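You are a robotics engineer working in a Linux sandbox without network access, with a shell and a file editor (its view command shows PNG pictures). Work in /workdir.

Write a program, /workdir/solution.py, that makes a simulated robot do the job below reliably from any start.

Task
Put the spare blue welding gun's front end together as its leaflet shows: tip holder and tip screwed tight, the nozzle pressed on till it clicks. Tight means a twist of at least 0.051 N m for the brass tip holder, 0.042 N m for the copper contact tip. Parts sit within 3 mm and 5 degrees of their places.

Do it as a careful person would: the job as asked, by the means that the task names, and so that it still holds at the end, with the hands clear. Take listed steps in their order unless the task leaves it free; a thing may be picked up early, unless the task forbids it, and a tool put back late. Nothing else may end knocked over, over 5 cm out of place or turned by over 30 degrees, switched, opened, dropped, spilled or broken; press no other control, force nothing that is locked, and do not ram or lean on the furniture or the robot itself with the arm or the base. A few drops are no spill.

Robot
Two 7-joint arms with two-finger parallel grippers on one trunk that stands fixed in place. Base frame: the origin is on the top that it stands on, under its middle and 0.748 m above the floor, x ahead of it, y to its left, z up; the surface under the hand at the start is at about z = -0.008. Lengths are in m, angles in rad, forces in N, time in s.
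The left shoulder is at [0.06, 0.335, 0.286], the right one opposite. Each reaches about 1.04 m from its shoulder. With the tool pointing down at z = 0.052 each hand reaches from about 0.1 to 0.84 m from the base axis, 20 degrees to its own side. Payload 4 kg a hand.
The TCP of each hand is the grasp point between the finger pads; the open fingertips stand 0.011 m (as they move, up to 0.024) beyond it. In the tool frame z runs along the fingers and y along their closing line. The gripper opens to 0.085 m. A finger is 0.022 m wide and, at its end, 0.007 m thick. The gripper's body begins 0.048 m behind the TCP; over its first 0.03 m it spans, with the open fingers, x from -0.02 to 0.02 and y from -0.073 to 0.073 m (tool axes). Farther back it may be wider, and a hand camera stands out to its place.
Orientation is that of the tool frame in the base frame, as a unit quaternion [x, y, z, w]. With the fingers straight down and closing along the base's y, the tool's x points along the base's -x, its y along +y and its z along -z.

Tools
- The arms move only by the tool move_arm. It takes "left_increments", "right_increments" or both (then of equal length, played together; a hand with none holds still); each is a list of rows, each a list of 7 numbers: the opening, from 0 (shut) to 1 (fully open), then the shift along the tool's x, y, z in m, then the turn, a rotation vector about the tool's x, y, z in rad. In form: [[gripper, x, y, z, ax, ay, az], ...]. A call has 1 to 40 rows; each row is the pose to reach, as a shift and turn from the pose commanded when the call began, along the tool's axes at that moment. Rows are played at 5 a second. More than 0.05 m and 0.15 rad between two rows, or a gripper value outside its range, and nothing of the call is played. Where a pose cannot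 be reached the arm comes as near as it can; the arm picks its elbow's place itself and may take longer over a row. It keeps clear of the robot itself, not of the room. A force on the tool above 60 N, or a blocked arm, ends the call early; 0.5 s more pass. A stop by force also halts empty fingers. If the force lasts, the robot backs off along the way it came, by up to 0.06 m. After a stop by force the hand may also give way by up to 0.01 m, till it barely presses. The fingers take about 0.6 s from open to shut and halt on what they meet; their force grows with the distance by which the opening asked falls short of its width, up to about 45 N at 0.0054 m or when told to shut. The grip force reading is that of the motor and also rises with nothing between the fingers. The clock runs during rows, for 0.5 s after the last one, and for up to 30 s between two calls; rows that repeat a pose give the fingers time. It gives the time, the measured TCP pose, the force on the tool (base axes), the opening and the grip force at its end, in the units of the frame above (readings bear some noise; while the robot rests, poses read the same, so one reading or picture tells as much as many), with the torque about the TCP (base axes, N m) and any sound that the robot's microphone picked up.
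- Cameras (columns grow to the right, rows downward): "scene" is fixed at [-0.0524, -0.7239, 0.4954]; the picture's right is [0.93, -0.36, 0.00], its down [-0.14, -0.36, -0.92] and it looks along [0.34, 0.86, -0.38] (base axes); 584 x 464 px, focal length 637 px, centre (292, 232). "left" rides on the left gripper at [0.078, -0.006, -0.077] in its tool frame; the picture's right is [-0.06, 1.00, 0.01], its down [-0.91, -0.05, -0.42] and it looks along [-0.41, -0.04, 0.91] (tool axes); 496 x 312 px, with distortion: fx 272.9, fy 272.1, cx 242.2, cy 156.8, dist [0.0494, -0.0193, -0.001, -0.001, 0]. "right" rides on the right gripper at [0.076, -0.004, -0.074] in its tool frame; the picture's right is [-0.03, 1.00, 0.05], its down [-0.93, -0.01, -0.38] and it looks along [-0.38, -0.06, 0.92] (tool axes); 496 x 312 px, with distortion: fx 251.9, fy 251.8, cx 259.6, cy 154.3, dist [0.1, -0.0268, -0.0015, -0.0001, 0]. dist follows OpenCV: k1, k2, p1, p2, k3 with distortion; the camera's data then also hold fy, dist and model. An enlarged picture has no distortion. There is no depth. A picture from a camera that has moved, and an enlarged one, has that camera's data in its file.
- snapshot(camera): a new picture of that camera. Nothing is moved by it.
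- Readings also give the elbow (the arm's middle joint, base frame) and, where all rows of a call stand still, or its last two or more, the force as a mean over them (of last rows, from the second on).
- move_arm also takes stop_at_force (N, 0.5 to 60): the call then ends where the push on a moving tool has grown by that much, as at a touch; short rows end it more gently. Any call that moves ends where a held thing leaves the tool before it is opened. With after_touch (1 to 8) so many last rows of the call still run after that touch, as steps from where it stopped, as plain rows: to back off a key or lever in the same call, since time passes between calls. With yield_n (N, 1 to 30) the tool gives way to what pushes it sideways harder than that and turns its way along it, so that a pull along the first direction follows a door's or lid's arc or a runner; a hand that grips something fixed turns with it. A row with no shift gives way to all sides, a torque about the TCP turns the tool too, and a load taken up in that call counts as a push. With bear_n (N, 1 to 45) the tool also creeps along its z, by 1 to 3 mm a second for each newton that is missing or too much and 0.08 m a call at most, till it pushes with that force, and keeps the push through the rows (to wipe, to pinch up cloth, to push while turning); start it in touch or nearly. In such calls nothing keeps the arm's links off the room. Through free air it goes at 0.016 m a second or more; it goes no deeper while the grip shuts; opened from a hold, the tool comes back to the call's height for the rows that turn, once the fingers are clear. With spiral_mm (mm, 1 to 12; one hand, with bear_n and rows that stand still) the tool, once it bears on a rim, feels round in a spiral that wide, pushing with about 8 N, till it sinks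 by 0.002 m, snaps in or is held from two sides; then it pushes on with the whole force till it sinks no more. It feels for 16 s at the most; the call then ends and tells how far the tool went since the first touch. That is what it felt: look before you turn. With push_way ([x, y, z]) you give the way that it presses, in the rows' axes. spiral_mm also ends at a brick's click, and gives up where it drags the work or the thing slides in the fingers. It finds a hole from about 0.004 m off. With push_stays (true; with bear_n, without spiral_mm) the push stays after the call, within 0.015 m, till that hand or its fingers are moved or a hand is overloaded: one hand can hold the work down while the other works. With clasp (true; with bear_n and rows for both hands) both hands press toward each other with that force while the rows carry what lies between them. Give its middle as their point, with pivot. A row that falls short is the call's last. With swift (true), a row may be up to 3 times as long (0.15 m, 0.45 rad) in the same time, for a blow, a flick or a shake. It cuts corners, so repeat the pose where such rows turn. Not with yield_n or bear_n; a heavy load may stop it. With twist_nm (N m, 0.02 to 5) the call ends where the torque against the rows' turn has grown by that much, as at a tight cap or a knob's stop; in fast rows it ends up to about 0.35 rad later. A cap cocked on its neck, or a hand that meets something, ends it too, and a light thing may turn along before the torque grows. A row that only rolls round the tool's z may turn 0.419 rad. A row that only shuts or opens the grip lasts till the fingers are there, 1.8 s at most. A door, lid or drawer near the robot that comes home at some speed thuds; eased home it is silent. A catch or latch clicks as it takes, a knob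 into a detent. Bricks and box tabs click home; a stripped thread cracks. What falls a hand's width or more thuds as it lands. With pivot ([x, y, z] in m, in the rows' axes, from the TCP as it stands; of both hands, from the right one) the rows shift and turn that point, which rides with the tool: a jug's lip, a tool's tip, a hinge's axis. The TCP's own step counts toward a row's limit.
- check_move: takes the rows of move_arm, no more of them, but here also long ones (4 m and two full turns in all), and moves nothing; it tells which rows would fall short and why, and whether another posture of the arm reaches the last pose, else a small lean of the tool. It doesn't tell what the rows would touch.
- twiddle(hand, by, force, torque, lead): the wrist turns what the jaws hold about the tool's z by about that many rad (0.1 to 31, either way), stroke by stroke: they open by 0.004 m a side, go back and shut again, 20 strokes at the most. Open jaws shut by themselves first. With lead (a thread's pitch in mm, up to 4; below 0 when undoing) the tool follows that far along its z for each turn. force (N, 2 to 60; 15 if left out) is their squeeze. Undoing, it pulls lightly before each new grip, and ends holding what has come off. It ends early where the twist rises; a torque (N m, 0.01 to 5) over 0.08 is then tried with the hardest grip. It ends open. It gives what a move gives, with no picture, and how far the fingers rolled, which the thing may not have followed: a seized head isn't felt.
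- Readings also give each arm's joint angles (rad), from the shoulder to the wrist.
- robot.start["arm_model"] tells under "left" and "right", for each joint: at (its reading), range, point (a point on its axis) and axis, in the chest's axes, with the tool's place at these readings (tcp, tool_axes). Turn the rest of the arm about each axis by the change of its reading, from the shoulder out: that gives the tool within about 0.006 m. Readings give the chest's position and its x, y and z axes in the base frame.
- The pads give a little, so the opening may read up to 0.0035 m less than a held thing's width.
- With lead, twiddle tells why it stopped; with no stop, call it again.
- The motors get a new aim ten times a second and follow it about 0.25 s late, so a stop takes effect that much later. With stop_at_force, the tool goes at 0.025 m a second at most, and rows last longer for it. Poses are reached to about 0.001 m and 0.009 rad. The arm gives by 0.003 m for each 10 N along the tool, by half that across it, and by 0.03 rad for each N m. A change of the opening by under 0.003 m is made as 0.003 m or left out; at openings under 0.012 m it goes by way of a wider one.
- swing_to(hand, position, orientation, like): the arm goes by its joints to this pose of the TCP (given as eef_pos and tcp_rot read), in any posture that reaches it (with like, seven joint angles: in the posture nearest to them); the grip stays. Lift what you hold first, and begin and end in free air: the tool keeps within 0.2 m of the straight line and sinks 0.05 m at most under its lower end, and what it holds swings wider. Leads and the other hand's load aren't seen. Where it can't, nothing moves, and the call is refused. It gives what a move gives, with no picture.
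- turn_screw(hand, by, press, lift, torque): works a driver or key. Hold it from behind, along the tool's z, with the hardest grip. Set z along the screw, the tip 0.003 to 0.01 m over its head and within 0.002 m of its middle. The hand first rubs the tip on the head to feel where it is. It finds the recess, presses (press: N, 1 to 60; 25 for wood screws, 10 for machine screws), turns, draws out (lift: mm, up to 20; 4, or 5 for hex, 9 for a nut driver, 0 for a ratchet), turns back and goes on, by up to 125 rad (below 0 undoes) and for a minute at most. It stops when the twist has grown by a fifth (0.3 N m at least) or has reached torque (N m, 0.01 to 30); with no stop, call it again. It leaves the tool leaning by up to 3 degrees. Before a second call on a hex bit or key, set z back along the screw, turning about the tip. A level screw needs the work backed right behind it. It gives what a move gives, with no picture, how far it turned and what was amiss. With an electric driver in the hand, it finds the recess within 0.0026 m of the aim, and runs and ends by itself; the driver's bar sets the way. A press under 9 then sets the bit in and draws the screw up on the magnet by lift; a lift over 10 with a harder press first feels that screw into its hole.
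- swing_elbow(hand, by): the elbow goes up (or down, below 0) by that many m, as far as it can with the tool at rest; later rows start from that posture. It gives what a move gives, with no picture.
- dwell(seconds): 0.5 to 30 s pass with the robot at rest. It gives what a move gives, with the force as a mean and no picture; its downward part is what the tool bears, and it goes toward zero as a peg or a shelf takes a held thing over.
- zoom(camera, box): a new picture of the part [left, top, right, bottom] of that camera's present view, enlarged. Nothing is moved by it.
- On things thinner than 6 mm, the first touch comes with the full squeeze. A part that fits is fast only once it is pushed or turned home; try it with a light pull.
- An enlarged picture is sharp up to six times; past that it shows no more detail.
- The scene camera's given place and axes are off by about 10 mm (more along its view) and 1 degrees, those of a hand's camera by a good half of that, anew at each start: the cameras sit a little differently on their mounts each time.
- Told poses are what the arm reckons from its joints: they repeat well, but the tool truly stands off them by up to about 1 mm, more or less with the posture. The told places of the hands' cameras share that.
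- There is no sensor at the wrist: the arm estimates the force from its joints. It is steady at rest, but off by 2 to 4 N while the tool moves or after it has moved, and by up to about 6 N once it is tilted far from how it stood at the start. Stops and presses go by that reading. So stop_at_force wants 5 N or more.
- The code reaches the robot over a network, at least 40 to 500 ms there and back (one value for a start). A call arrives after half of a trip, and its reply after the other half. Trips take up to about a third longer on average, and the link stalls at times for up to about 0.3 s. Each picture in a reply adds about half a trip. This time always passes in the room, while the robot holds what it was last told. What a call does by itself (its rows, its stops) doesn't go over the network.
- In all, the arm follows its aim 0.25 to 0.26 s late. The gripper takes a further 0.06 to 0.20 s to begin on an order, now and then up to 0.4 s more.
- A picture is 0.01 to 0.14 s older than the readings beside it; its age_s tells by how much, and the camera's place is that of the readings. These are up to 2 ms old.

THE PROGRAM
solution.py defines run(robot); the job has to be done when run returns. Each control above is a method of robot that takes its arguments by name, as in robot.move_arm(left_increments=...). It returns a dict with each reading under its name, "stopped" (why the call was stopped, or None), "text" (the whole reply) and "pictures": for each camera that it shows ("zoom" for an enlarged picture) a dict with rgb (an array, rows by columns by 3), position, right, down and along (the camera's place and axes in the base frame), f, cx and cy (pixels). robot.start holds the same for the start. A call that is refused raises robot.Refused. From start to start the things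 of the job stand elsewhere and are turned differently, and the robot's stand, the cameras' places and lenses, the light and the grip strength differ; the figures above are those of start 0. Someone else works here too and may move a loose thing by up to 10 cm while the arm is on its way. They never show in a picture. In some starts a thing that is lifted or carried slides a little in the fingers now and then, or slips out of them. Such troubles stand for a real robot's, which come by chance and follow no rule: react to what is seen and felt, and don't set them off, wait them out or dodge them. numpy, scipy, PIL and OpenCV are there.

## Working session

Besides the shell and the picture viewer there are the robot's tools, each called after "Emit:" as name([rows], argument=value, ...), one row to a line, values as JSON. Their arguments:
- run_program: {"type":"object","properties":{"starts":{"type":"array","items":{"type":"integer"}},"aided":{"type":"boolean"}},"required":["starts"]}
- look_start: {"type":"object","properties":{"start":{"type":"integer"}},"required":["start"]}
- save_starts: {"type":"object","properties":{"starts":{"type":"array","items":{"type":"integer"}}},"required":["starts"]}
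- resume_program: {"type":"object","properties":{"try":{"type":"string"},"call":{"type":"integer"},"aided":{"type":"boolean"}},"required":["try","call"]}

Start 0 reads:
time: 0.0
left_eef_pos: [0.4297, 0.1635, 0.3346]
left_tcp_rot: [0.0, 1.0, 0.0, 0.0]
left_force: [0.0, 0.0, 0.0]
left_moment: [0.0, 0.0, 0.0]
left_width: 0.0851
left_gripper_force: 0.0
left_joint angles: [-0.052, 0.288, -0.641, 1.491, 0.173, 1.419, 2.548]
left_elbow: [0.1749, 0.3431, 0.6899]
right_eef_pos: [0.4147, -0.1994, 0.3584]
right_tcp_rot: [0.001, 1.0, 0.0, 0.0]
right_force: [0.0, 0.0, 0.0]
right_moment: [0.0, 0.0, 0.0]
right_width: 0.0851
right_gripper_force: 0.1
right_joint angles: [-0.223, 0.218, -0.724, 1.504, 0.145, 1.473, 2.637]
right_elbow: [0.143, -0.3561, 0.697]
chest position: [-0.0, 0.0002, 0.2859]
chest axes: [[1.0, -0.0003, 0.0], [0.0003, 1.0, 0.0], [0.0, 0.0, 1.0]]
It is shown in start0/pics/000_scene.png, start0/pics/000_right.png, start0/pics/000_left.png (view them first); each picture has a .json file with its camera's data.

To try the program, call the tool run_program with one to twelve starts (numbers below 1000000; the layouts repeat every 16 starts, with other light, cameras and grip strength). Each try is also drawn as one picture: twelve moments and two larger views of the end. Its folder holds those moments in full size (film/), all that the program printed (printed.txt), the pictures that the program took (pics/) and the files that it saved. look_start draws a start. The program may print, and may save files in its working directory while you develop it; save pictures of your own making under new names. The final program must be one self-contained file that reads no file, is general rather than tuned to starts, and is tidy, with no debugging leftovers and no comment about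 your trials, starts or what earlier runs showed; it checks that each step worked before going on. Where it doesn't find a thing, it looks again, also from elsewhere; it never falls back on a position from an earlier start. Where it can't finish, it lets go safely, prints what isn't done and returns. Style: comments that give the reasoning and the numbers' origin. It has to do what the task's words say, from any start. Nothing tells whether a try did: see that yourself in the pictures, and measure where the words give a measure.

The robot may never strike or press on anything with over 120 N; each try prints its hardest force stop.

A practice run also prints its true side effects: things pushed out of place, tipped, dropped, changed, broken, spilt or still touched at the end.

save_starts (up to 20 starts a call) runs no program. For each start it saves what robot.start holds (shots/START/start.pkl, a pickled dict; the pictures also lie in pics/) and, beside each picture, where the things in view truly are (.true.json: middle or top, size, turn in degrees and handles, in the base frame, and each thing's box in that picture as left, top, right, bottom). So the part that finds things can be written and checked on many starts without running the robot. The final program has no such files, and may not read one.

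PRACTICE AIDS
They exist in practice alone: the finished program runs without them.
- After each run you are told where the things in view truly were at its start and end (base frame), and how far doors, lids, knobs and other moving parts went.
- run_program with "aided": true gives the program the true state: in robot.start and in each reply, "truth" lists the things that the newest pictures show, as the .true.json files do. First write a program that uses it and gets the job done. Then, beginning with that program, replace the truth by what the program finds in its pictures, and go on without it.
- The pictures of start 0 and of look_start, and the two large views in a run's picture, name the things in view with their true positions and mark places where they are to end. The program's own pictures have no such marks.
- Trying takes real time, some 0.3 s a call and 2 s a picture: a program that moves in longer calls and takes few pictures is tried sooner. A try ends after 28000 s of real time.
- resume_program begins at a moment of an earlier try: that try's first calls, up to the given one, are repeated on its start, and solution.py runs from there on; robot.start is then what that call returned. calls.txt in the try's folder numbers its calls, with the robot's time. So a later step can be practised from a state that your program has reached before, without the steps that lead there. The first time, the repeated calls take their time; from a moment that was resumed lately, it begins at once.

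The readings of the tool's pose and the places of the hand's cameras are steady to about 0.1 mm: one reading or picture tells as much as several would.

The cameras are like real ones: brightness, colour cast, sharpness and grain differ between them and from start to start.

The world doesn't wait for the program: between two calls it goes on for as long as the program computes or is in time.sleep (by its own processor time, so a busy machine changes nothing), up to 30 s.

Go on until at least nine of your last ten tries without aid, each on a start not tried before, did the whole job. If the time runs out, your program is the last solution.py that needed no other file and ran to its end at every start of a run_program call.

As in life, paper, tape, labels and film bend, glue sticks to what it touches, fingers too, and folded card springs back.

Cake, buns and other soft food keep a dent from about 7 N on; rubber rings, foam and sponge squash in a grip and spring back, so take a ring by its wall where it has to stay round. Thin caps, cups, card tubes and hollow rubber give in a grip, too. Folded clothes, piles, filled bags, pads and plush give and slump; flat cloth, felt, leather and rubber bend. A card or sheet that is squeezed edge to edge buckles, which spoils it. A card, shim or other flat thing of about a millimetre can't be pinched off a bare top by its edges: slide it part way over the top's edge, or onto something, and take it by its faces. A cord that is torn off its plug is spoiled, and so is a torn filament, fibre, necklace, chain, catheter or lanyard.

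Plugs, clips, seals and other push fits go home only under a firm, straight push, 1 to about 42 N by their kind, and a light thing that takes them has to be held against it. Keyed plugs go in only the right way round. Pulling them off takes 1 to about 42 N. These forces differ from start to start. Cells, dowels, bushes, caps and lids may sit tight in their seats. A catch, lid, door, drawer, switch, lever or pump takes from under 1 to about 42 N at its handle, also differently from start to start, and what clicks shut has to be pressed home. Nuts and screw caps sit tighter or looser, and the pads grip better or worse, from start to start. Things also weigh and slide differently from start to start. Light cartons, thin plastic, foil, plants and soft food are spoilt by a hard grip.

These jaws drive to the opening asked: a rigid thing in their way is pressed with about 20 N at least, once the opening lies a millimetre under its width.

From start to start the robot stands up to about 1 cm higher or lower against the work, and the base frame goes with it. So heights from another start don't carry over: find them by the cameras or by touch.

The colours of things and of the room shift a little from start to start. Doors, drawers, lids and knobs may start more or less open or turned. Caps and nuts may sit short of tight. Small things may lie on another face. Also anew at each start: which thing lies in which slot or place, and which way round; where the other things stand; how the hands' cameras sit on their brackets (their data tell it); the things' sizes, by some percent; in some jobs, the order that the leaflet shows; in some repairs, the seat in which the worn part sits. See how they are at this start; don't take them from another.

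```bash
cd /workdir && ls -laR . | head -50 && cat start0/pics/*.json
```

```text
.:
total 16
drwxr-xr-x  4 agent agent 4096 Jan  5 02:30 .
drwxr-xr-x 22 root  root  4096 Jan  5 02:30 ..
drwxr-xr-x  2 agent agent 4096 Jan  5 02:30 pics
drwxr-xr-x  3 agent agent 4096 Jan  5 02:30 start0

./pics:
total 8
drwxr-xr-x 2 agent agent 4096 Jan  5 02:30 .
drwxr-xr-x 4 agent agent 4096 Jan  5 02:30 ..

./start0:
total 12
drwxr-xr-x 3 agent agent 4096 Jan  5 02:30 .
drwxr-xr-x 4 agent agent 4096 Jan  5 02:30 ..
drwxr-xr-x 2 agent agent 4096 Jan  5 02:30 pics

./start0/pics:
total 884
drwxr-xr-x 2 agent agent   4096 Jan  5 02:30 .
drwxr-xr-x 3 agent agent   4096 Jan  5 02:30 ..
-rw-r--r-- 1 agent agent    278 Jan  1  1970 000_left.json
-rw-r--r-- 1 agent agent 244670 Jan  1  1970 000_left.png
-rw-r--r-- 1 agent agent    276 Jan  1  1970 000_right.json
-rw-r--r-- 1 agent agent 212260 Jan  1  1970 000_right.png
-rw-r--r-- 1 agent agent    198 Jan  1  1970 000_scene.json
-rw-r--r-- 1 agent agent 422659 Jan  1  1970 000_scene.png
{"position": [0.3509, 0.1577, 0.4116], "right": [0.0603, 0.9982, -0.0097], "down": [0.9082, -0.0508, 0.4155], "along": [0.4142, -0.0338, -0.9096], "f": 272.9, "cx": 242.2, "cy": 156.8, "fy": 272.1, "dist": [0.0494, -0.0193, -0.001, -0.001, 0], "model": "radial", "age_s": 0.015}{"position": [0.3391, -0.2046, 0.4322], "right": [0.035, 0.998, -0.0529], "down": [0.9253, -0.0124, 0.3791], "along": [0.3778, -0.0622, -0.9239], "f": 251.9, "cx": 259.6, "cy": 154.3, "fy": 251.8, "dist": [0.1, -0.0268, -0.0015, -0.0001, 0], "model": "radial", "age_s": 0.031}{"position": [-0.0524, -0.7239, 0.4954], "right": [0.9312, -0.3646, 0.0], "down": [-0.1392, -0.3556, -0.9242], "along": [0.337, 0.8606, -0.3819], "f": 637.4, "cx": 292.0, "cy": 232.0, "age_s": 0.06}
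```

View /workdir/start0/pics/000_scene.png

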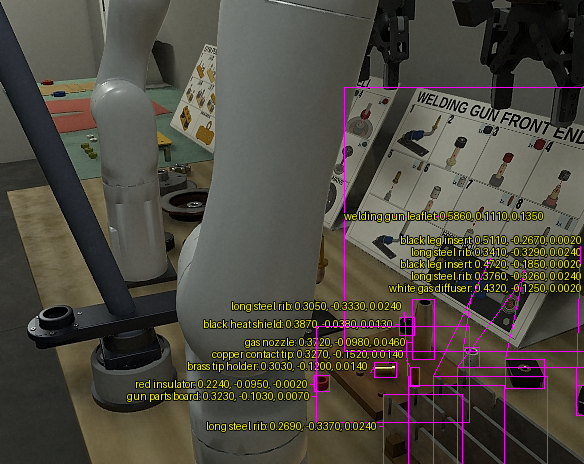

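View /workdir/start0/pics/000_right.png

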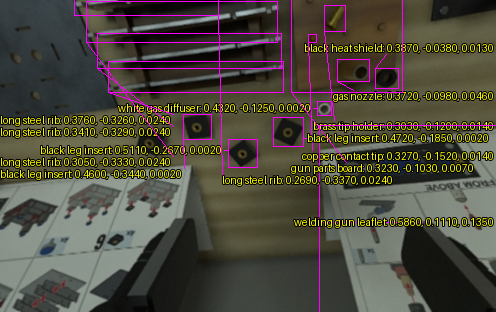

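View /workdir/start0/pics/000_left.png

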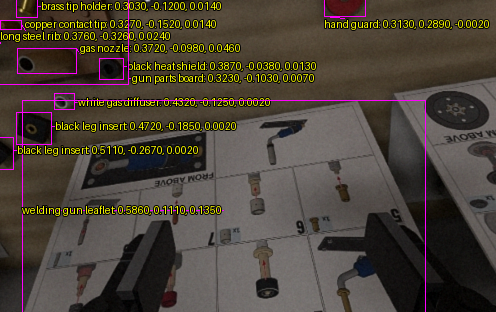

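Emit:
save_starts(starts=[0,1,2,3,4,5,6,7,8,9,10,11,12,13,14,15])

```text
shots/0: start.pkl, pics/000_scene.true.json, pics/000_right.true.json, pics/000_left.true.json
shots/1: start.pkl, pics/000_scene.true.json, pics/000_right.true.json, pics/000_left.true.json
shots/2: start.pkl, pics/000_scene.true.json, pics/000_right.true.json, pics/000_left.true.json
shots/3: start.pkl, pics/000_scene.true.json, pics/000_right.true.json, pics/000_left.true.json
shots/4: start.pkl, pics/000_scene.true.json, pics/000_right.true.json, pics/000_left.true.json
shots/5: start.pkl, pics/000_scene.true.json, pics/000_right.true.json, pics/000_left.true.json
shots/6: start.pkl, pics/000_scene.true.json, pics/000_right.true.json, pics/000_left.true.json
shots/7: start.pkl, pics/000_scene.true.json, pics/000_right.true.json, pics/000_left.true.json
shots/8: start.pkl, pics/000_scene.true.json, pics/000_right.true.json, pics/000_left.true.json
shots/9: start.pkl, pics/000_scene.true.json, pics/000_right.true.json, pics/000_left.true.json
shots/10: start.pkl, pics/000_scene.true.json, pics/000_right.true.json, pics/000_left.true.json
shots/11: start.pkl, pics/000_scene.true.json, pics/000_right.true.json, pics/000_left.true.json
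shots/12: start.pkl, pics/000_scene.true.json, pics/000_right.true.json, pics/000_left.true.json
shots/13: start.pkl, pics/000_scene.true.json, pics/000_right.true.json, pics/000_left.true.json
shots/14: start.pkl, pics/000_scene.true.json, pics/000_right.true.json, pics/000_left.true.json
shots/15: start.pkl, pics/000_scene.true.json, pics/000_right.true.json, pics/000_left.true.json
```

Emit:
look_start(start=1)

```text
time: 0.0
left_eef_pos: [0.4559, 0.4309, 0.363]
left_tcp_rot: [0.0, 1.0, 0.001, 0.0]
left_force: [0.0, 0.0, 0.0]
left_moment: [0.0, 0.0, 0.0]
left_width: 0.0852
left_gripper_force: 0.0
left_joint angles: [0.585, 0.374, 1.237, 1.445, -0.351, 1.567, -2.512]
left_elbow: [0.198, 0.25, 0.675]
right_eef_pos: [0.4591, -0.0256, 0.3691]
right_tcp_rot: [0.0, 1.0, 0.0, 0.0]
right_force: [0.0, 0.0, 0.0]
right_moment: [0.0, 0.0, 0.0]
right_width: 0.0852
right_gripper_force: 0.1
right_joint angles: [0.564, 0.469, -0.157, 1.051, 0.072, 1.625, 2.442]
right_elbow: [0.223, -0.233, 0.661]
chest position: [-0.0, -0.0001, 0.2859]
chest axes: [[1.0, 0.0, 0.0], [0.0, 1.0, 0.0], [0.0, 0.0, 1.0]]
pictures: runs/002_start1/pics/000_scene.png, runs/002_start1/pics/000_right.png, runs/002_start1/pics/000_left.png
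```

```bash
cd /workdir && ls -R shots/0 && for c in scene right left; do echo; echo $c; cat shots/0/pics/000_$c.true.json; done; python3 -c "
import pickle
d=pickle.load(open('shots/0/start.pkl','rb'))
for k,v in d.items():
    if k=='pictures':
        for c,p in v.items(): print(c,{a:(b if a!='rgb' else b.shape) for a,b in p.items()})
    else: print(k,v)
"; nproc; free -g; python3 -c "import cv2,scipy,numpy;print(cv2.__version__,scipy.__version__,numpy.__version__)"; pip list 2>/dev/null
```

```text
shots/0:
pics
start.pkl

shots/0/pics:
000_left.json
000_left.png
000_left.true.json
000_right.json
000_right.png
000_right.true.json
000_scene.json
000_scene.png
000_scene.true.json

scene
{"time_s": 0.0, "things": [{"name": "black heat shield", "centre": [0.387, -0.038, 0.013], "size": [0.027, 0.025, 0.014], "yaw": 73.0, "tilt": 0, "foot_top_z": [0.006, 0.02], "box": [399, 317, 414, 335]}, {"name": "red insulator", "centre": [0.224, -0.095, -0.002], "size": [0.019, 0.018, 0.012], "yaw": 117.0, "tilt": 0, "foot_top_z": [-0.008, 0.004], "box": [314, 375, 329, 391]}, {"name": "white gas diffuser", "centre": [0.432, -0.125, 0.002], "size": [0.019, 0.018, 0.02], "yaw": -10.0, "tilt": 0, "foot_top_z": [-0.008, 0.012], "box": [463, 347, 479, 367]}, {"name": "brass tip holder", "centre": [0.303, -0.12, 0.014], "size": [0.019, 0.018, 0.028], "yaw": 37.0, "tilt": 97, "foot_top_z": [0.0, 0.027], "box": [374, 362, 396, 377]}, {"name": "copper contact tip", "centre": [0.327, -0.152, 0.014], "size": [0.01, 0.01, 0.031], "yaw": -84.0, "tilt": 0, "foot_top_z": [-0.001, 0.03], "box": [410, 367, 419, 386]}, {"name": "gas nozzle", "centre": [0.372, -0.098, 0.046], "size": [0.025, 0.025, 0.08], "yaw": 149.0, "tilt": 0, "foot_top_z": [0.006, 0.086], "box": [412, 299, 434, 359]}, {"name":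 "welding gun leaflet", "centre": [0.586, 0.111, 0.135], "size": [0.452, 0.207, 0.285], "yaw": -83.0, "tilt": 0, "foot_top_z": [-0.008, 0.278], "box": [344, 87, 584, 351]}, {"name": "long steel rib", "centre": [0.376, -0.326, 0.024], "size": [0.262, 0.004, 0.048], "yaw": -84.0, "tilt": 0, "foot_top_z": [0.0, 0.048], "box": [457, 367, 584, 464]}, {"name": "black leg insert", "centre": [0.472, -0.185, 0.002], "size": [0.04, 0.04, 0.02], "yaw": -117.0, "tilt": 0, "foot_top_z": [-0.008, 0.012], "box": [505, 359, 544, 388]}, {"name": "long steel rib", "centre": [0.341, -0.329, 0.024], "size": [0.262, 0.004, 0.048], "yaw": -84.0, "tilt": 0, "foot_top_z": [0.0, 0.048], "box": [433, 376, 547, 464]}, {"name": "black leg insert", "centre": [0.511, -0.267, 0.002], "size": [0.04, 0.04, 0.02], "yaw": -54.0, "tilt": 0, "foot_top_z": [-0.008, 0.012], "box": [576, 385, 584, 415]}, {"name": "long steel rib", "centre": [0.305, -0.333, 0.024], "size": [0.262, 0.004, 0.048], "yaw": -84.0, "tilt": 0, "foot_top_z": [0.0, 0.048], "box": [408, 385, 504, 464]}, {"name": "hand guard", "centre": [0.313, 0.289, -0.002], "size": [0.052, 0.052, 0.011], "yaw": -85.0, "tilt": 0, "foot_top_z": [-0.008, 0.003]}, {"name": "gun parts board", "centre": [0.323, -0.103, 0.007], "size": [0.148, 0.148, 0.03], "yaw": -84.0, "tilt": 0, "foot_top_z": [-0.008, 0.022], "box": [316, 326, 469, 422]}, {"name": "black leg insert", "centre": [0.46, -0.344, 0.002], "size": [0.04, 0.04, 0.02], "yaw": -83.0, "tilt": 0, "foot_top_z": [-0.008, 0.012]}, {"name": "long steel rib", "centre": [0.269, -0.337, 0.024], "size": [0.262, 0.004, 0.048], "yaw": -84.0, "tilt": 0, "foot_top_z": [0.0, 0.048], "box": [383, 394, 462, 464]}]}
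right
{"time_s": 0.0, "things": [{"name": "black heat shield", "centre": [0.387, -0.038, 0.013], "size": [0.027, 0.025, 0.014], "yaw": 73.0, "tilt": 0, "foot_top_z": [0.006, 0.02], "box": [375, 68, 398, 88]}, {"name": "red insulator", "centre": [0.224, -0.095, -0.002], "size": [0.019, 0.018, 0.012], "yaw": 117.0, "tilt": 0, "foot_top_z": [-0.008, 0.004]}, {"name": "white gas diffuser", "centre": [0.432, -0.125, 0.002], "size": [0.019, 0.018, 0.02], "yaw": -10.0, "tilt": 0, "foot_top_z": [-0.008, 0.012], "box": [317, 101, 331, 115]}, {"name": "brass tip holder", "centre": [0.303, -0.12, 0.014], "size": [0.019, 0.018, 0.028], "yaw": 37.0, "tilt": 97, "foot_top_z": [0.0, 0.027], "box": [324, 5, 345, 31]}, {"name": "copper contact tip", "centre": [0.327, -0.152, 0.014], "size": [0.01, 0.01, 0.031], "yaw": -84.0, "tilt": 0, "foot_top_z": [-0.001, 0.03], "box": [308, 34, 316, 42]}, {"name": "gas nozzle", "centre": [0.372, -0.098, 0.046], "size": [0.025, 0.025, 0.08], "yaw": 149.0, "tilt": 0, "foot_top_z": [0.006, 0.086], "box": [337, 59, 369, 81]}, {"name": "welding gun leaflet", "centre": [0.586, 0.111, 0.135], "size": [0.452, 0.207, 0.285], "yaw": -83.0, "tilt": 0, "foot_top_z": [-0.008, 0.278], "box": [319, 125, 526, 321]}, {"name": "long steel rib", "centre": [0.376, -0.326, 0.024], "size": [0.262, 0.004, 0.048], "yaw": -84.0, "tilt": 0, "foot_top_z": [0.0, 0.048], "box": [108, 61, 283, 92]}, {"name": "black leg insert", "centre": [0.472, -0.185, 0.002], "size": [0.04, 0.04, 0.02], "yaw": -117.0, "tilt": 0, "foot_top_z": [-0.008, 0.012], "box": [273, 117, 303, 146]}, {"name": "long steel rib", "centre": [0.341, -0.329, 0.024], "size": [0.262, 0.004, 0.048], "yaw": -84.0, "tilt": 0, "foot_top_z": [0.0, 0.048], "box": [97, 33, 281, 68]}, {"name": "black leg insert", "centre":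 [0.511, -0.267, 0.002], "size": [0.04, 0.04, 0.02], "yaw": -54.0, "tilt": 0, "foot_top_z": [-0.008, 0.012], "box": [228, 139, 257, 167]}, {"name": "long steel rib", "centre": [0.305, -0.333, 0.024], "size": [0.262, 0.004, 0.048], "yaw": -84.0, "tilt": 0, "foot_top_z": [0.0, 0.048], "box": [86, 1, 277, 42]}, {"name": "hand guard", "centre": [0.313, 0.289, -0.002], "size": [0.052, 0.052, 0.011], "yaw": -85.0, "tilt": 0, "foot_top_z": [-0.008, 0.003]}, {"name": "gun parts board", "centre": [0.323, -0.103, 0.007], "size": [0.148, 0.148, 0.03], "yaw": -84.0, "tilt": 0, "foot_top_z": [-0.008, 0.022], "box": [291, -9, 402, 92]}, {"name": "black leg insert", "centre": [0.46, -0.344, 0.002], "size": [0.04, 0.04, 0.02], "yaw": -83.0, "tilt": 0, "foot_top_z": [-0.008, 0.012], "box": [183, 114, 211, 139]}, {"name": "long steel rib", "centre": [0.269, -0.337, 0.024], "size": [0.262, 0.004, 0.048], "yaw": -84.0, "tilt": 0, "foot_top_z": [0.0, 0.048], "box": [74, -11, 218, 15]}]}
left
{"time_s": 0.0, "things": [{"name": "black heat shield", "centre": [0.387, -0.038, 0.013], "size": [0.027, 0.025, 0.014], "yaw": 73.0, "tilt": 0, "foot_top_z": [0.006, 0.02], "box": [99, 58, 123, 79]}, {"name": "red insulator", "centre": [0.224, -0.095, -0.002], "size": [0.019, 0.018, 0.012], "yaw": 117.0, "tilt": 0, "foot_top_z": [-0.008, 0.004]}, {"name": "white gas diffuser", "centre": [0.432, -0.125, 0.002], "size": [0.019, 0.018, 0.02], "yaw": -10.0, "tilt": 0, "foot_top_z": [-0.008, 0.012], "box": [54, 93, 74, 109]}, {"name": "brass tip holder", "centre": [0.303, -0.12, 0.014], "size": [0.019, 0.018, 0.028], "yaw": 37.0, "tilt": 97, "foot_top_z": [0.0, 0.027], "box": [16, -4, 37, 17]}, {"name": "copper contact tip", "centre": [0.327, -0.152, 0.014], "size": [0.01, 0.01, 0.031], "yaw": -84.0, "tilt":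 0, "foot_top_z": [-0.001, 0.03], "box": [0, 20, 21, 29]}, {"name": "gas nozzle", "centre": [0.372, -0.098, 0.046], "size": [0.025, 0.025, 0.08], "yaw": 149.0, "tilt": 0, "foot_top_z": [0.006, 0.086], "box": [17, 48, 76, 73]}, {"name": "welding gun leaflet", "centre": [0.586, 0.111, 0.135], "size": [0.452, 0.207, 0.285], "yaw": -83.0, "tilt": 0, "foot_top_z": [-0.008, 0.278], "box": [22, 100, 425, 317]}, {"name": "long steel rib", "centre": [0.376, -0.326, 0.024], "size": [0.262, 0.004, 0.048], "yaw": -84.0, "tilt": 0, "foot_top_z": [0.0, 0.048], "box": [-14, 52, -3, 58]}, {"name": "black leg insert", "centre": [0.472, -0.185, 0.002], "size": [0.04, 0.04, 0.02], "yaw": -117.0, "tilt": 0, "foot_top_z": [-0.008, 0.012], "box": [16, 112, 51, 144]}, {"name": "long steel rib", "centre": [0.341, -0.329, 0.024], "size": [0.262, 0.004, 0.048], "yaw": -84.0, "tilt": 0, "foot_top_z": [0.0, 0.048]}, {"name": "black leg insert", "centre": [0.511, -0.267, 0.002], "size": [0.04, 0.04, 0.02], "yaw": -54.0, "tilt": 0, "foot_top_z": [-0.008, 0.012], "box": [-14, 137, 13, 169]}, {"name": "long steel rib", "centre": [0.305, -0.333, 0.024], "size": [0.262, 0.004, 0.048], "yaw": -84.0, "tilt": 0, "foot_top_z": [0.0, 0.048]}, {"name": "hand guard", "centre": [0.313, 0.289, -0.002], "size": [0.052, 0.052, 0.011], "yaw": -85.0, "tilt": 0, "foot_top_z": [-0.008, 0.003], "box": [324, -2, 365, 16]}, {"name": "gun parts board", "centre": [0.323, -0.103, 0.007], "size": [0.148, 0.148, 0.03], "yaw": -84.0, "tilt": 0, "foot_top_z": [-0.008, 0.022], "box": [-15, -4, 128, 84]}, {"name": "black leg insert", "centre": [0.46, -0.344, 0.002], "size": [0.04, 0.04, 0.02], "yaw": -83.0, "tilt": 0, "foot_top_z": [-0.008, 0.012]}, {"name": "long steel rib", "centre": [0.269, -0.337, 0.024], "size": [0.262, 0.004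, 0.048], "yaw": -84.0, "tilt": 0, "foot_top_z": [0.0, 0.048]}]}stopped None
text time: 0.0
left_eef_pos: [0.4297, 0.1635, 0.3346]
left_tcp_rot: [0.0, 1.0, 0.0, 0.0]
left_force: [0.0, 0.0, 0.0]
left_moment: [0.0, 0.0, 0.0]
left_width: 0.0851
left_gripper_force: 0.0
left_joint angles: [-0.052, 0.288, -0.641, 1.491, 0.173, 1.419, 2.548]
left_elbow: [0.1749, 0.3431, 0.6899]
right_eef_pos: [0.4147, -0.1994, 0.3584]
right_tcp_rot: [0.001, 1.0, 0.0, 0.0]
right_force: [0.0, 0.0, 0.0]
right_moment: [0.0, 0.0, 0.0]
right_width: 0.0851
right_gripper_force: 0.1
right_joint angles: [-0.223, 0.218, -0.724, 1.504, 0.145, 1.473, 2.637]
right_elbow: [0.143, -0.3561, 0.697]
chest position: [-0.0, 0.0002, 0.2859]
chest axes: [[1.0, -0.0003, 0.0], [0.0003, 1.0, 0.0], [0.0, 0.0, 1.0]]
time 0.0
left_eef_pos [0.4297, 0.1635, 0.3346]
left_tcp_rot [0.0, 1.0, 0.0, 0.0]
left_force [0.0, 0.0, 0.0]
left_moment [0.0, 0.0, 0.0]
left_width 0.0851
left_gripper_force 0.0
left_joint angles [-0.052, 0.288, -0.641, 1.491, 0.173, 1.419, 2.548]
left_elbow [0.1749, 0.3431, 0.6899]
right_eef_pos [0.4147, -0.1994, 0.3584]
right_tcp_rot [0.001, 1.0, 0.0, 0.0]
right_force [0.0, 0.0, 0.0]
right_moment [0.0, 0.0, 0.0]
right_width 0.0851
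right_gripper_force 0.1
right_joint angles [-0.223, 0.218, -0.724, 1.504, 0.145, 1.473, 2.637]
right_elbow [0.143, -0.3561, 0.697]
chest position [-0.0, 0.0002, 0.2859]
chest axes [[1.0, -0.0003, 0.0], [0.0003, 1.0, 0.0], [0.0, 0.0, 1.0]]
scene {'position': array([-0.0524, -0.7239,  0.4954]), 'right': array([ 0.9312, -0.3646,  0.    ]), 'down': array([-0.1392, -0.3556, -0.9242]), 'along': array([ 0.337 ,  0.8606, -0.3819]), 'f': 637.4, 'cx': 292.0, 'cy': 232.0, 'age_s': 0.06, 'rgb': (464, 584, 3)}
right {'position': array([ 0.3391, -0.2046,  0.4322]), 'right': array([ 0.035 ,  0.998 , -0.0529]), 'down': array([ 0.9253, -0.0124,  0.3791]), 'along': array([ 0.3778, -0.0622, -0.9239]), 'f': 251.9, 'cx': 259.6, 'cy': 154.3, 'fy': 251.8, 'dist': array([ 0.1   , -0.0268, -0.0015, -0.0001,  0.    ]), 'model': 'radial', 'age_s': 0.031, 'rgb': (312, 496, 3)}
left {'position': array([0.3509, 0.1577, 0.4116]), 'right': array([ 0.0603,  0.9982, -0.0097]), 'down': array([ 0.9082, -0.0508,  0.4155]), 'along': array([ 0.4142, -0.0338, -0.9096]), 'f': 272.9, 'cx': 242.2, 'cy': 156.8, 'fy': 272.1, 'dist': array([ 0.0494, -0.0193, -0.001 , -0.001 ,  0.    ]), 'model': 'radial', 'age_s': 0.015, 'rgb': (312, 496, 3)}
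arm_model {'left': {'at': [-0.05288, 0.28815, -0.63966, 1.49034, 0.17226, 1.41965, 2.54836], 'range': [[-3.05433, 3.05433], [-2.19911, 2.19911], [-3.05433, 3.05433], [0.03491, 2.53073], [-3.05433, 3.05433], [-2.04204, 2.04204], [-3.05433, 3.05433]], 'point': [[0.06, 0.33, -0.1283], [0.0597, 0.3354, 0.0], [0.1191, 0.3449, 0.2017], [0.1754, 0.3428, 0.4045], [0.3429, 0.2223, 0.3743], [0.4297, 0.1637, 0.3584], [0.4296, 0.1635, 0.191]], 'axis': [[0.0, 0.0, -1.0], [-0.0529, 0.9986, 0.0], [0.2837, 0.015, 0.9588], [0.5291, 0.8314, -0.1696], [0.8199, -0.5524, -0.1501], [0.5587, 0.8293, -0.0001], [0.0003, -0.0003, -1.0]], 'slides': [False, False, False, False, False, False, False], 'tcp': [0.4297, 0.1634, 0.0489], 'tool_axes': [[-1.0, -0.0003, -0.0003], [-0.0003, 1.0, -0.0003], [0.0003, -0.0003, -1.0]]}, 'right': {'at': [-0.22253, 0.21904, -0.72396, 1.50412, 0.14521, 1.47288, 2.63702], 'range': [[-3.05433, 3.05433], [-2.19911, 2.19911], [-3.05433, 3.05433], [0.03491, 2.53073], [-3.05433, 3.05433], [-2.04204, 2.04204], [-3.05433, 3.05433]], 'point': [[0.06, -0.33, -0.1283], [0.0588, -0.3352, 0.0], [0.102, -0.3515, 0.2054], [0.1436, -0.3561, 0.4117], [0.3223, -0.2504, 0.3923], [0.4145, -0.1993, 0.382], [0.4145, -0.1992, 0.2145]], 'axis': [[0.0, 0.0, 1.0], [0.2208, 0.9753, 0.0], [-0.2119, 0.048, -0.9761], [-0.4653, 0.8734, 0.1439], [-0.8716, -0.4804, 0.0974], [-0.4827, 0.8758, -0.0001], [-0.0003, -0.0001, 1.0]], 'slides': [False, False, False, False, False, False, False], 'tcp': [0.4146, -0.1992, 0.0725], 'tool_axes': [[-1.0, 0.0008, -0.0003], [0.0008, 1.0, 0.0001], [0.0003, 0.0001, -1.0]]}}
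2
               total        used        free      shared  buff/cache   available
Mem:               3           0           3           0           0           3
Swap:              0           0           0
4.12.0 1.16.1 2.3.5
```

View /workdir/runs/002_start1/pics/000_scene.png

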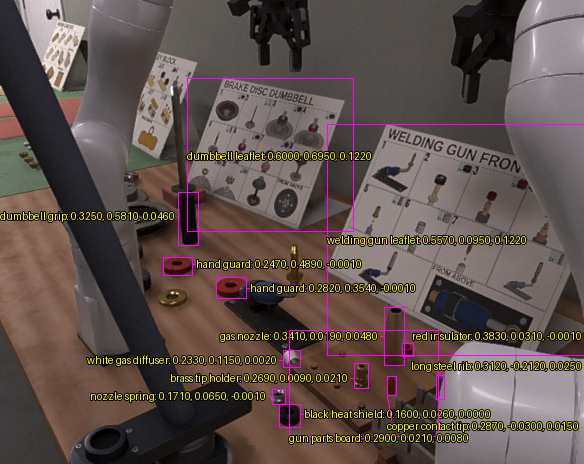

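View /workdir/runs/002_start1/pics/000_right.png

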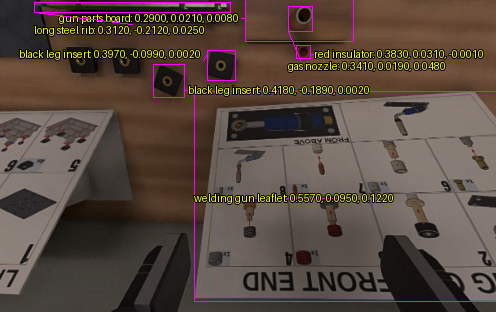

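View /workdir/runs/002_start1/pics/000_left.png

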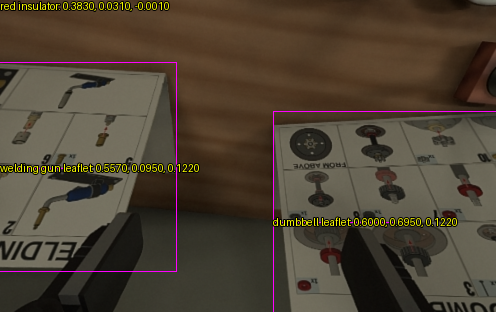

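```bash
cd /workdir && mkdir -p tmp && cat > tmp/m.py <<'E'
import pickle,json,numpy as np,cv2
from PIL import Image
ims=[]
for s in range(16):
    d=pickle.load(open(f'shots/{s}/start.pkl','rb'))
    ims.append(d['pictures']['scene']['rgb'])
    th={}
    for c in ['scene','left','right']:
        for t in json.load(open(f'shots/{s}/pics/000_{c}.true.json'))['things']:
            th[(t['name'],tuple(t['centre']))]=t
    print('---',s,d['left_eef_pos'],d['right_eef_pos'],d['pictures']['scene']['position'],d['pictures']['scene']['along'])
    for k,t in sorted(th.items()):
        if any(w in t['name'] for w in ['rib','insert','dumbbell','guard']): continue
        print('  ',t['name'],t['centre'],t['size'],t['yaw'],t['tilt'],t['foot_top_z'],{a:b for a,b in t.items() if a not in ['name','centre','size','yaw','tilt','foot_top_z','box']} or '')
for j in range(2):
    Image.fromarray(np.vstack([np.hstack(ims[j*8+i*3:j*8+i*3+3] if i<2 else ims[j*8+6:j*8+8]+[ims[0]*0]) for i in range(3)])).save(f'tmp/scenes{j}.png')
E
python3 tmp/m.py
```

```text
--- 0 [0.4297, 0.1635, 0.3346] [0.4147, -0.1994, 0.3584] [-0.0524 -0.7239  0.4954] [ 0.337   0.8606 -0.3819]
   black heat shield [0.387, -0.038, 0.013] [0.027, 0.025, 0.014] 73.0 0 [0.006, 0.02] 
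   brass tip holder [0.303, -0.12, 0.014] [0.019, 0.018, 0.028] 37.0 97 [0.0, 0.027] 
   copper contact tip [0.327, -0.152, 0.014] [0.01, 0.01, 0.031] -84.0 0 [-0.001, 0.03] 
   gas nozzle [0.372, -0.098, 0.046] [0.025, 0.025, 0.08] 149.0 0 [0.006, 0.086] 
   gun parts board [0.323, -0.103, 0.007] [0.148, 0.148, 0.03] -84.0 0 [-0.008, 0.022] 
   red insulator [0.224, -0.095, -0.002] [0.019, 0.018, 0.012] 117.0 0 [-0.008, 0.004] 
   welding gun leaflet [0.586, 0.111, 0.135] [0.452, 0.207, 0.285] -83.0 0 [-0.008, 0.278] 
   white gas diffuser [0.432, -0.125, 0.002] [0.019, 0.018, 0.02] -10.0 0 [-0.008, 0.012] 
--- 1 [0.4559, 0.4309, 0.363] [0.4591, -0.0256, 0.3691] [-0.2076 -0.4605  0.5403] [ 0.5448  0.7246 -0.422 ]
   black heat shield [0.16, 0.026, 0.0] [0.028, 0.026, 0.014] 7.0 0 [-0.007, 0.007] 
   brass tip holder [0.269, 0.009, 0.021] [0.019, 0.018, 0.029] -94.0 0 [0.007, 0.035] 
   copper contact tip [0.287, -0.03, 0.015] [0.01, 0.01, 0.032] -93.0 0 [0.0, 0.031] 
   gas nozzle [0.341, 0.019, 0.048] [0.026, 0.026, 0.083] 82.0 0 [0.007, 0.089] 
   gun parts board [0.29, 0.021, 0.008] [0.153, 0.153, 0.031] -93.0 0 [-0.007, 0.023] 
   nozzle spring [0.171, 0.065, -0.001] [0.018, 0.017, 0.014] -12.0 0 [-0.007, 0.006] 
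   red insulator [0.383, 0.031, -0.001] [0.019, 0.018, 0.012] -95.0 0 [-0.007, 0.005] 
   welding gun leaflet [0.557, 0.095, 0.122] [0.41, 0.188, 0.259] -88.0 0 [-0.007, 0.252] 
   white gas diffuser [0.233, 0.115, 0.002] [0.02, 0.019, 0.02] 162.0 90 [-0.01, 0.014] 
--- 2 [0.4579, 0.0425, 0.3964] [0.3443, -0.3048, 0.3549] [ 0.0128 -0.8167  0.3599] [ 0.2809  0.9335 -0.2228]
   black heat shield [0.417, -0.163, 0.007] [0.027, 0.025, 0.014] 166.0 0 [0.0, 0.014] 
   brass tip holder [0.316, -0.123, 0.028] [0.019, 0.018, 0.028] -4.0 0 [0.014, 0.041] 
   copper contact tip [0.319, -0.154, 0.022] [0.01, 0.01, 0.031] -85.0 0 [0.007, 0.038] 
   gas nozzle [0.364, -0.101, 0.054] [0.025, 0.025, 0.08] -5.0 0 [0.014, 0.094] 
   nozzle spring [0.34, -0.189, 0.007] [0.018, 0.017, 0.013] 25.0 0 [0.0, 0.013] 
   red insulator [0.337, 0.017, 0.006] [0.019, 0.018, 0.012] -5.0 0 [0.0, 0.012] 
   welding gun leaflet [0.558, 0.124, 0.122] [0.388, 0.178, 0.245] -84.0 0 [0.0, 0.245] 
   white gas diffuser [0.209, -0.182, 0.01] [0.019, 0.018, 0.02] 33.0 0 [0.0, 0.02] 
--- 3 [0.459, -0.0265, 0.3773] [0.4027, -0.4333, 0.3803] [ 0.0061 -0.9844  0.4338] [ 0.2577  0.9208 -0.2927]
   black heat shield [0.366, -0.359, 0.015] [0.029, 0.027, 0.015] -103.0 0 [0.007, 0.022] 
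   brass tip holder [0.317, -0.315, 0.022] [0.02, 0.019, 0.03] 140.0 0 [0.007, 0.037] 
   copper contact tip [0.309, -0.352, 0.016] [0.011, 0.011, 0.033] -86.0 0 [0.0, 0.033] 
   gas nozzle [0.358, -0.296, 0.05] [0.026, 0.026, 0.086] 101.0 0 [0.007, 0.093] 
   nozzle spring [0.191, -0.359, 0.0] [0.019, 0.018, 0.014] -120.0 0 [-0.007, 0.007] 
   red insulator [0.385, -0.199, -0.001] [0.02, 0.019, 0.013] -134.0 0 [-0.007, 0.005] 
   welding gun leaflet [0.579, -0.183, 0.133] [0.445, 0.204, 0.281] -94.0 0 [-0.007, 0.274] 
   white gas diffuser [0.328, -0.206, 0.002] [0.02, 0.019, 0.021] -90.0 90 [-0.01, 0.015] 
--- 4 [0.331, 0.1791, 0.3958] [0.4364, -0.1442, 0.3089] [0.0438 0.0388 1.0189] [ 0.2074 -0.0139 -0.9781]
   black heat shield [0.121, -0.01, 0.005] [0.027, 0.025, 0.014] -160.0 0 [-0.002, 0.012] 
   brass tip holder [0.293, -0.031, 0.019] [0.019, 0.018, 0.028] 89.0 97 [0.009, 0.03] 
   copper contact tip [0.327, -0.086, 0.02] [0.01, 0.01, 0.031] -65.0 0 [0.005, 0.035] 
   gas nozzle [0.36, -0.043, 0.051] [0.025, 0.025, 0.08] 122.0 0 [0.012, 0.091] 
   gun parts board [0.306, -0.041, 0.013] [0.148, 0.148, 0.03] -65.0 0 [-0.002, 0.027] 
   nozzle spring [0.346, 0.014, 0.018] [0.018, 0.017, 0.013] -98.0 0 [0.012, 0.025] 
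   red insulator [0.141, 0.055, 0.004] [0.019, 0.018, 0.012] -94.0 0 [-0.002, 0.01] 
   welding gun leaflet [0.543, -0.005, 0.138] [0.444, 0.204, 0.28] -93.0 0 [-0.002, 0.278] 
   white gas diffuser [0.1, -0.089, 0.008] [0.019, 0.018, 0.02] 90.0 0 [-0.002, 0.017] 
--- 5 [0.408, 0.5437, 0.3373] [0.3738, 0.0408, 0.3405] [-0.2425 -0.4199  0.5169] [ 0.505   0.758  -0.4128]
   black heat shield [0.256, 0.236, -0.001] [0.027, 0.026, 0.014] -76.0 0 [-0.009, 0.006] 
   brass tip holder [0.236, 0.124, 0.013] [0.019, 0.018, 0.028] 33.0 97 [0.003, 0.024] 
   copper contact tip [0.235, 0.051, 0.014] [0.01, 0.01, 0.031] -89.0 0 [-0.001, 0.03] 
   gas nozzle [0.285, 0.103, 0.047] [0.025, 0.025, 0.082] 9.0 0 [0.006, 0.088] 
   gun parts board [0.234, 0.102, 0.007] [0.152, 0.152, 0.03] -89.0 0 [-0.009, 0.022] 
   nozzle spring [0.107, 0.036, -0.002] [0.018, 0.017, 0.014] -113.0 0 [-0.009, 0.005] 
   red insulator [0.154, 0.238, -0.002] [0.019, 0.018, 0.012] -42.0 0 [-0.009, 0.004] 
   welding gun leaflet [0.446, 0.313, 0.124] [0.419, 0.192, 0.265] -96.0 0 [-0.009, 0.256] 
   white gas diffuser [0.345, 0.042, 0.002] [0.02, 0.019, 0.02] 35.0 0 [-0.009, 0.012] 
--- 6 [0.3841, 0.5369, 0.4059] [0.3745, 0.0354, 0.2824] [-0.1488 -0.4473  0.3599] [ 0.4573  0.8609 -0.2231]
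   black heat shield [0.199, 0.246, -0.001] [0.027, 0.025, 0.014] 109.0 0 [-0.008, 0.006] 
   brass tip holder [0.278, 0.133, 0.02] [0.019, 0.018, 0.028] -15.0 0 [0.006, 0.033] 
   copper contact tip [0.272, 0.105, 0.014] [0.01, 0.01, 0.03] -84.0 0 [-0.001, 0.029] 
   gas nozzle [0.315, 0.159, 0.046] [0.025, 0.025, 0.08] -127.0 0 [0.006, 0.085] 
   gun parts board [0.267, 0.154, 0.007] [0.147, 0.147, 0.029] -84.0 0 [-0.008, 0.022] 
   nozzle spring [0.395, 0.208, -0.001] [0.018, 0.017, 0.013] 169.0 0 [-0.008, 0.005] 
   red insulator [0.148, 0.119, -0.002] [0.019, 0.018, 0.012] -163.0 0 [-0.008, 0.004] 
   white gas diffuser [0.152, 0.26, 0.002] [0.019, 0.018, 0.02] -91.0 0 [-0.008, 0.012] 
--- 7 [0.3685, 0.0789, 0.3867] [0.4759, -0.2622, 0.3508] [-0.7897  0.9676  0.8314] [ 0.675  -0.6238 -0.3939]
   black heat shield [0.233, -0.057, 0.017] [0.028, 0.027, 0.015] 34.0 0 [0.009, 0.024] 
   brass tip holder [0.267, -0.088, 0.024] [0.02, 0.019, 0.029] 111.0 0 [0.009, 0.039] 
   copper contact tip [0.264, -0.14, 0.018] [0.01, 0.01, 0.033] -94.0 0 [0.002, 0.034] 
   gas nozzle [0.32, -0.091, 0.052] [0.026, 0.026, 0.085] 118.0 0 [0.009, 0.094] 
   nozzle spring [0.339, -0.035, 0.016] [0.019, 0.018, 0.014] 120.0 0 [0.009, 0.023] 
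   red insulator [0.219, 0.016, 0.001] [0.02, 0.019, 0.013] 158.0 0 [-0.005, 0.007] 
   welding gun leaflet [0.546, 0.053, 0.135] [0.445, 0.204, 0.281] -86.0 0 [-0.005, 0.276] 
   white gas diffuser [0.259, 0.012, 0.004] [0.02, 0.019, 0.021] -8.0 90 [-0.01, 0.018] 
--- 8 [0.502, 0.455, 0.3092] [0.3718, -0.0579, 0.3448] [-0.2924 -0.3361  0.5183] [ 0.7467  0.5494 -0.375 ]
   black heat shield [0.481, 0.028, 0.009] [0.026, 0.025, 0.014] -87.0 90 [-0.008, 0.027] 
   brass tip holder [0.377, 0.087, 0.024] [0.018, 0.018, 0.027] 146.0 0 [0.011, 0.038] 
   copper contact tip [0.391, 0.047, 0.019] [0.01, 0.01, 0.03] -93.0 0 [0.004, 0.034] 
   gas nozzle [0.442, 0.093, 0.05] [0.024, 0.024, 0.079] -149.0 0 [0.011, 0.089] 
   nozzle spring [0.244, 0.056, 0.003] [0.017, 0.017, 0.013] 69.0 0 [-0.003, 0.01] 
   red insulator [0.274, 0.251, 0.003] [0.018, 0.018, 0.012] 80.0 0 [-0.003, 0.009] 
   welding gun leaflet [0.644, 0.307, 0.125] [0.404, 0.185, 0.255] -97.0 0 [-0.003, 0.252] 
   white gas diffuser [0.381, 0.208, 0.007] [0.019, 0.018, 0.019] -1.0 0 [-0.003, 0.016] 
--- 9 [0.541, 0.0514, 0.34] [0.409, -0.3589, 0.3191] [-0.2351  0.5015  0.5083] [ 0.5485 -0.7537 -0.3622]
   black heat shield [0.153, -0.12, 0.003] [0.026, 0.025, 0.014] 21.0 0 [-0.004, 0.009] 
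   brass tip holder [0.279, -0.147, 0.023] [0.019, 0.018, 0.027] 51.0 0 [0.009, 0.037] 
   copper contact tip [0.267, -0.183, 0.018] [0.01, 0.01, 0.03] -101.0 0 [0.003, 0.033] 
   gas nozzle [0.325, -0.144, 0.049] [0.024, 0.024, 0.079] -74.0 0 [0.009, 0.088] 
   nozzle spring [0.262, -0.085, 0.016] [0.018, 0.017, 0.013] -86.0 0 [0.009, 0.023] 
   red insulator [0.399, -0.075, 0.002] [0.019, 0.018, 0.012] 58.0 0 [-0.004, 0.007] 
   welding gun leaflet [0.573, -0.071, 0.125] [0.41, 0.188, 0.259] -90.0 0 [-0.004, 0.255] 
   white gas diffuser [0.398, -0.179, 0.005] [0.019, 0.018, 0.02] 161.0 0 [-0.004, 0.015] 
--- 10 [0.4128, 0.4719, 0.3483] [0.3762, 0.0097, 0.3564] [-0.0363  0.9423  0.4802] [ 0.3348 -0.8712 -0.3591]
   black heat shield [0.185, 0.161, 0.001] [0.025, 0.024, 0.013] -29.0 0 [-0.005, 0.008] 
   brass tip holder [0.285, 0.14, 0.021] [0.018, 0.017, 0.026] 139.0 0 [0.008, 0.034] 
   copper contact tip [0.294, 0.114, 0.016] [0.009, 0.009, 0.029] -86.0 0 [0.001, 0.03] 
   gas nozzle [0.323, 0.147, 0.045] [0.023, 0.023, 0.075] -29.0 0 [0.008, 0.083] 
   nozzle spring [0.181, 0.213, 0.001] [0.017, 0.016, 0.013] -107.0 0 [-0.005, 0.007] 
   red insulator [0.309, 0.272, 0.0] [0.018, 0.017, 0.011] -8.0 0 [-0.005, 0.006] 
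   welding gun leaflet [0.474, 0.315, 0.126] [0.417, 0.191, 0.263] -86.0 0 [-0.005, 0.258] 
   white gas diffuser [0.297, 0.318, 0.004] [0.018, 0.017, 0.019] -83.0 0 [-0.005, 0.013] 
--- 11 [0.4552, 0.0638, 0.3801] [0.4765, -0.2621, 0.3176] [0.0307 1.0606 0.5743] [ 0.204  -0.9233 -0.3255]
   black heat shield [0.233, -0.01, -0.002] [0.028, 0.027, 0.014] -10.0 0 [-0.009, 0.005] 
   brass tip holder [0.333, -0.114, 0.013] [0.02, 0.019, 0.029] -127.0 97 [0.002, 0.024] 
   copper contact tip [0.318, -0.134, 0.014] [0.01, 0.01, 0.032] -94.0 0 [-0.002, 0.03] 
   gas nozzle [0.372, -0.085, 0.047] [0.026, 0.026, 0.084] -128.0 0 [0.005, 0.089] 
   nozzle spring [0.377, -0.189, -0.002] [0.019, 0.018, 0.014] -6.0 0 [-0.009, 0.005] 
   red insulator [0.248, 0.036, 0.0] [0.02, 0.019, 0.012] -92.0 90 [-0.009, 0.009] 
   welding gun leaflet [0.576, 0.017, 0.116] [0.398, 0.182, 0.251] -97.0 0 [-0.009, 0.242] 
   white gas diffuser [0.197, -0.174, 0.001] [0.02, 0.019, 0.021] -104.0 0 [-0.009, 0.011] 
--- 12 [0.4304, 0.1613, 0.3291] [0.4007, -0.2257, 0.3586] [ 0.0483 -0.758   0.3879] [ 0.3692  0.9005 -0.2295]
   black heat shield [0.409, -0.015, 0.007] [0.029, 0.028, 0.015] -97.0 0 [0.0, 0.015] 
   brass tip holder [0.244, -0.057, 0.03] [0.02, 0.019, 0.03] -108.0 0 [0.015, 0.045] 
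   copper contact tip [0.237, -0.095, 0.024] [0.011, 0.011, 0.033] -98.0 0 [0.007, 0.041] 
   gas nozzle [0.279, -0.066, 0.058] [0.027, 0.027, 0.087] -158.0 0 [0.015, 0.102] 
   nozzle spring [0.328, -0.097, 0.007] [0.019, 0.018, 0.015] 138.0 0 [0.0, 0.014] 
   red insulator [0.18, -0.109, 0.021] [0.02, 0.019, 0.013] -131.0 0 [0.015, 0.028] 
   welding gun leaflet [0.602, 0.11, 0.127] [0.403, 0.185, 0.255] -86.0 0 [0.0, 0.255] 
   white gas diffuser [0.279, 0.012, 0.026] [0.021, 0.02, 0.022] -3.0 0 [0.015, 0.036] 
--- 13 [0.482, 0.252, 0.3193] [0.4267, -0.1719, 0.3626] [-0.3532 -0.4958  0.4785] [ 0.722   0.6002 -0.3441]
   black heat shield [0.132, -0.086, 0.005] [0.029, 0.028, 0.015] -115.0 0 [-0.003, 0.012] 
   brass tip holder [0.277, -0.029, 0.027] [0.02, 0.019, 0.03] -4.0 0 [0.012, 0.042] 
   copper contact tip [0.282, -0.066, 0.021] [0.011, 0.011, 0.033] -91.0 0 [0.005, 0.038] 
   gas nozzle [0.337, -0.013, 0.056] [0.027, 0.027, 0.087] 179.0 0 [0.012, 0.099] 
   nozzle spring [0.374, -0.036, 0.004] [0.019, 0.018, 0.015] 130.0 0 [-0.003, 0.012] 
   red insulator [0.194, 0.078, 0.004] [0.02, 0.019, 0.013] 25.0 0 [-0.003, 0.01] 
   welding gun leaflet [0.593, 0.177, 0.129] [0.418, 0.192, 0.264] -87.0 0 [-0.003, 0.261] 
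   white gas diffuser [0.159, 0.029, 0.007] [0.021, 0.02, 0.022] -109.0 90 [-0.007, 0.021] 
--- 14 [0.4206, 0.1852, 0.3557] [0.367, -0.0804, 0.3368] [ 0.0669 -0.1705  0.9273] [ 0.1535  0.3292 -0.9317]
   black heat shield [0.372, -0.076, 0.002] [0.026, 0.025, 0.014] -137.0 0 [-0.005, 0.008] 
   brass tip holder [0.239, -0.023, 0.022] [0.019, 0.018, 0.027] 179.0 0 [0.008, 0.036] 
   copper contact tip [0.255, -0.071, 0.017] [0.01, 0.01, 0.03] -91.0 0 [0.002, 0.032] 
   gas nozzle [0.305, -0.023, 0.048] [0.025, 0.025, 0.079] 114.0 0 [0.008, 0.088] 
   gun parts board [0.256, -0.022, 0.009] [0.147, 0.147, 0.029] -91.0 0 [-0.005, 0.024] 
   nozzle spring [0.352, 0.072, 0.001] [0.018, 0.017, 0.013] 93.0 0 [-0.005, 0.008] 
   red insulator [0.13, -0.138, 0.001] [0.019, 0.018, 0.012] -96.0 0 [-0.005, 0.006] 
   welding gun leaflet [0.534, 0.058, 0.135] [0.444, 0.203, 0.28] -87.0 0 [-0.005, 0.275] 
   white gas diffuser [0.161, 0.037, 0.004] [0.019, 0.018, 0.02] -89.0 0 [-0.005, 0.014] 
--- 15 [0.4595, 0.0209, 0.3792] [0.4499, -0.4877, 0.3868] [-0.4071  0.4364  0.5073] [ 0.7153 -0.6222 -0.3182]
   black heat shield [0.143, -0.15, 0.006] [0.028, 0.027, 0.015] 160.0 0 [-0.001, 0.014] 
   brass tip holder [0.269, -0.186, 0.028] [0.02, 0.019, 0.029] -110.0 0 [0.014, 0.043] 
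   copper contact tip [0.264, -0.222, 0.022] [0.01, 0.01, 0.033] -95.0 0 [0.006, 0.039] 
   gas nozzle [0.321, -0.175, 0.056] [0.026, 0.026, 0.085] 171.0 0 [0.014, 0.098] 
   nozzle spring [0.351, -0.078, 0.006] [0.019, 0.018, 0.014] 177.0 0 [-0.001, 0.013] 
   red insulator [0.376, -0.225, 0.005] [0.02, 0.019, 0.013] -111.0 0 [-0.001, 0.011] 
   welding gun leaflet [0.544, -0.02, 0.123] [0.393, 0.18, 0.248] -92.0 0 [-0.001, 0.247] 
   welding table leaflet [0.523, -0.707, 0.123] [0.393, 0.18, 0.248] -101.0 0 [-0.001, 0.247] 
   white gas diffuser [0.13, -0.198, 0.009] [0.02, 0.019, 0.021] 11.0 0 [-0.001, 0.02] 
```

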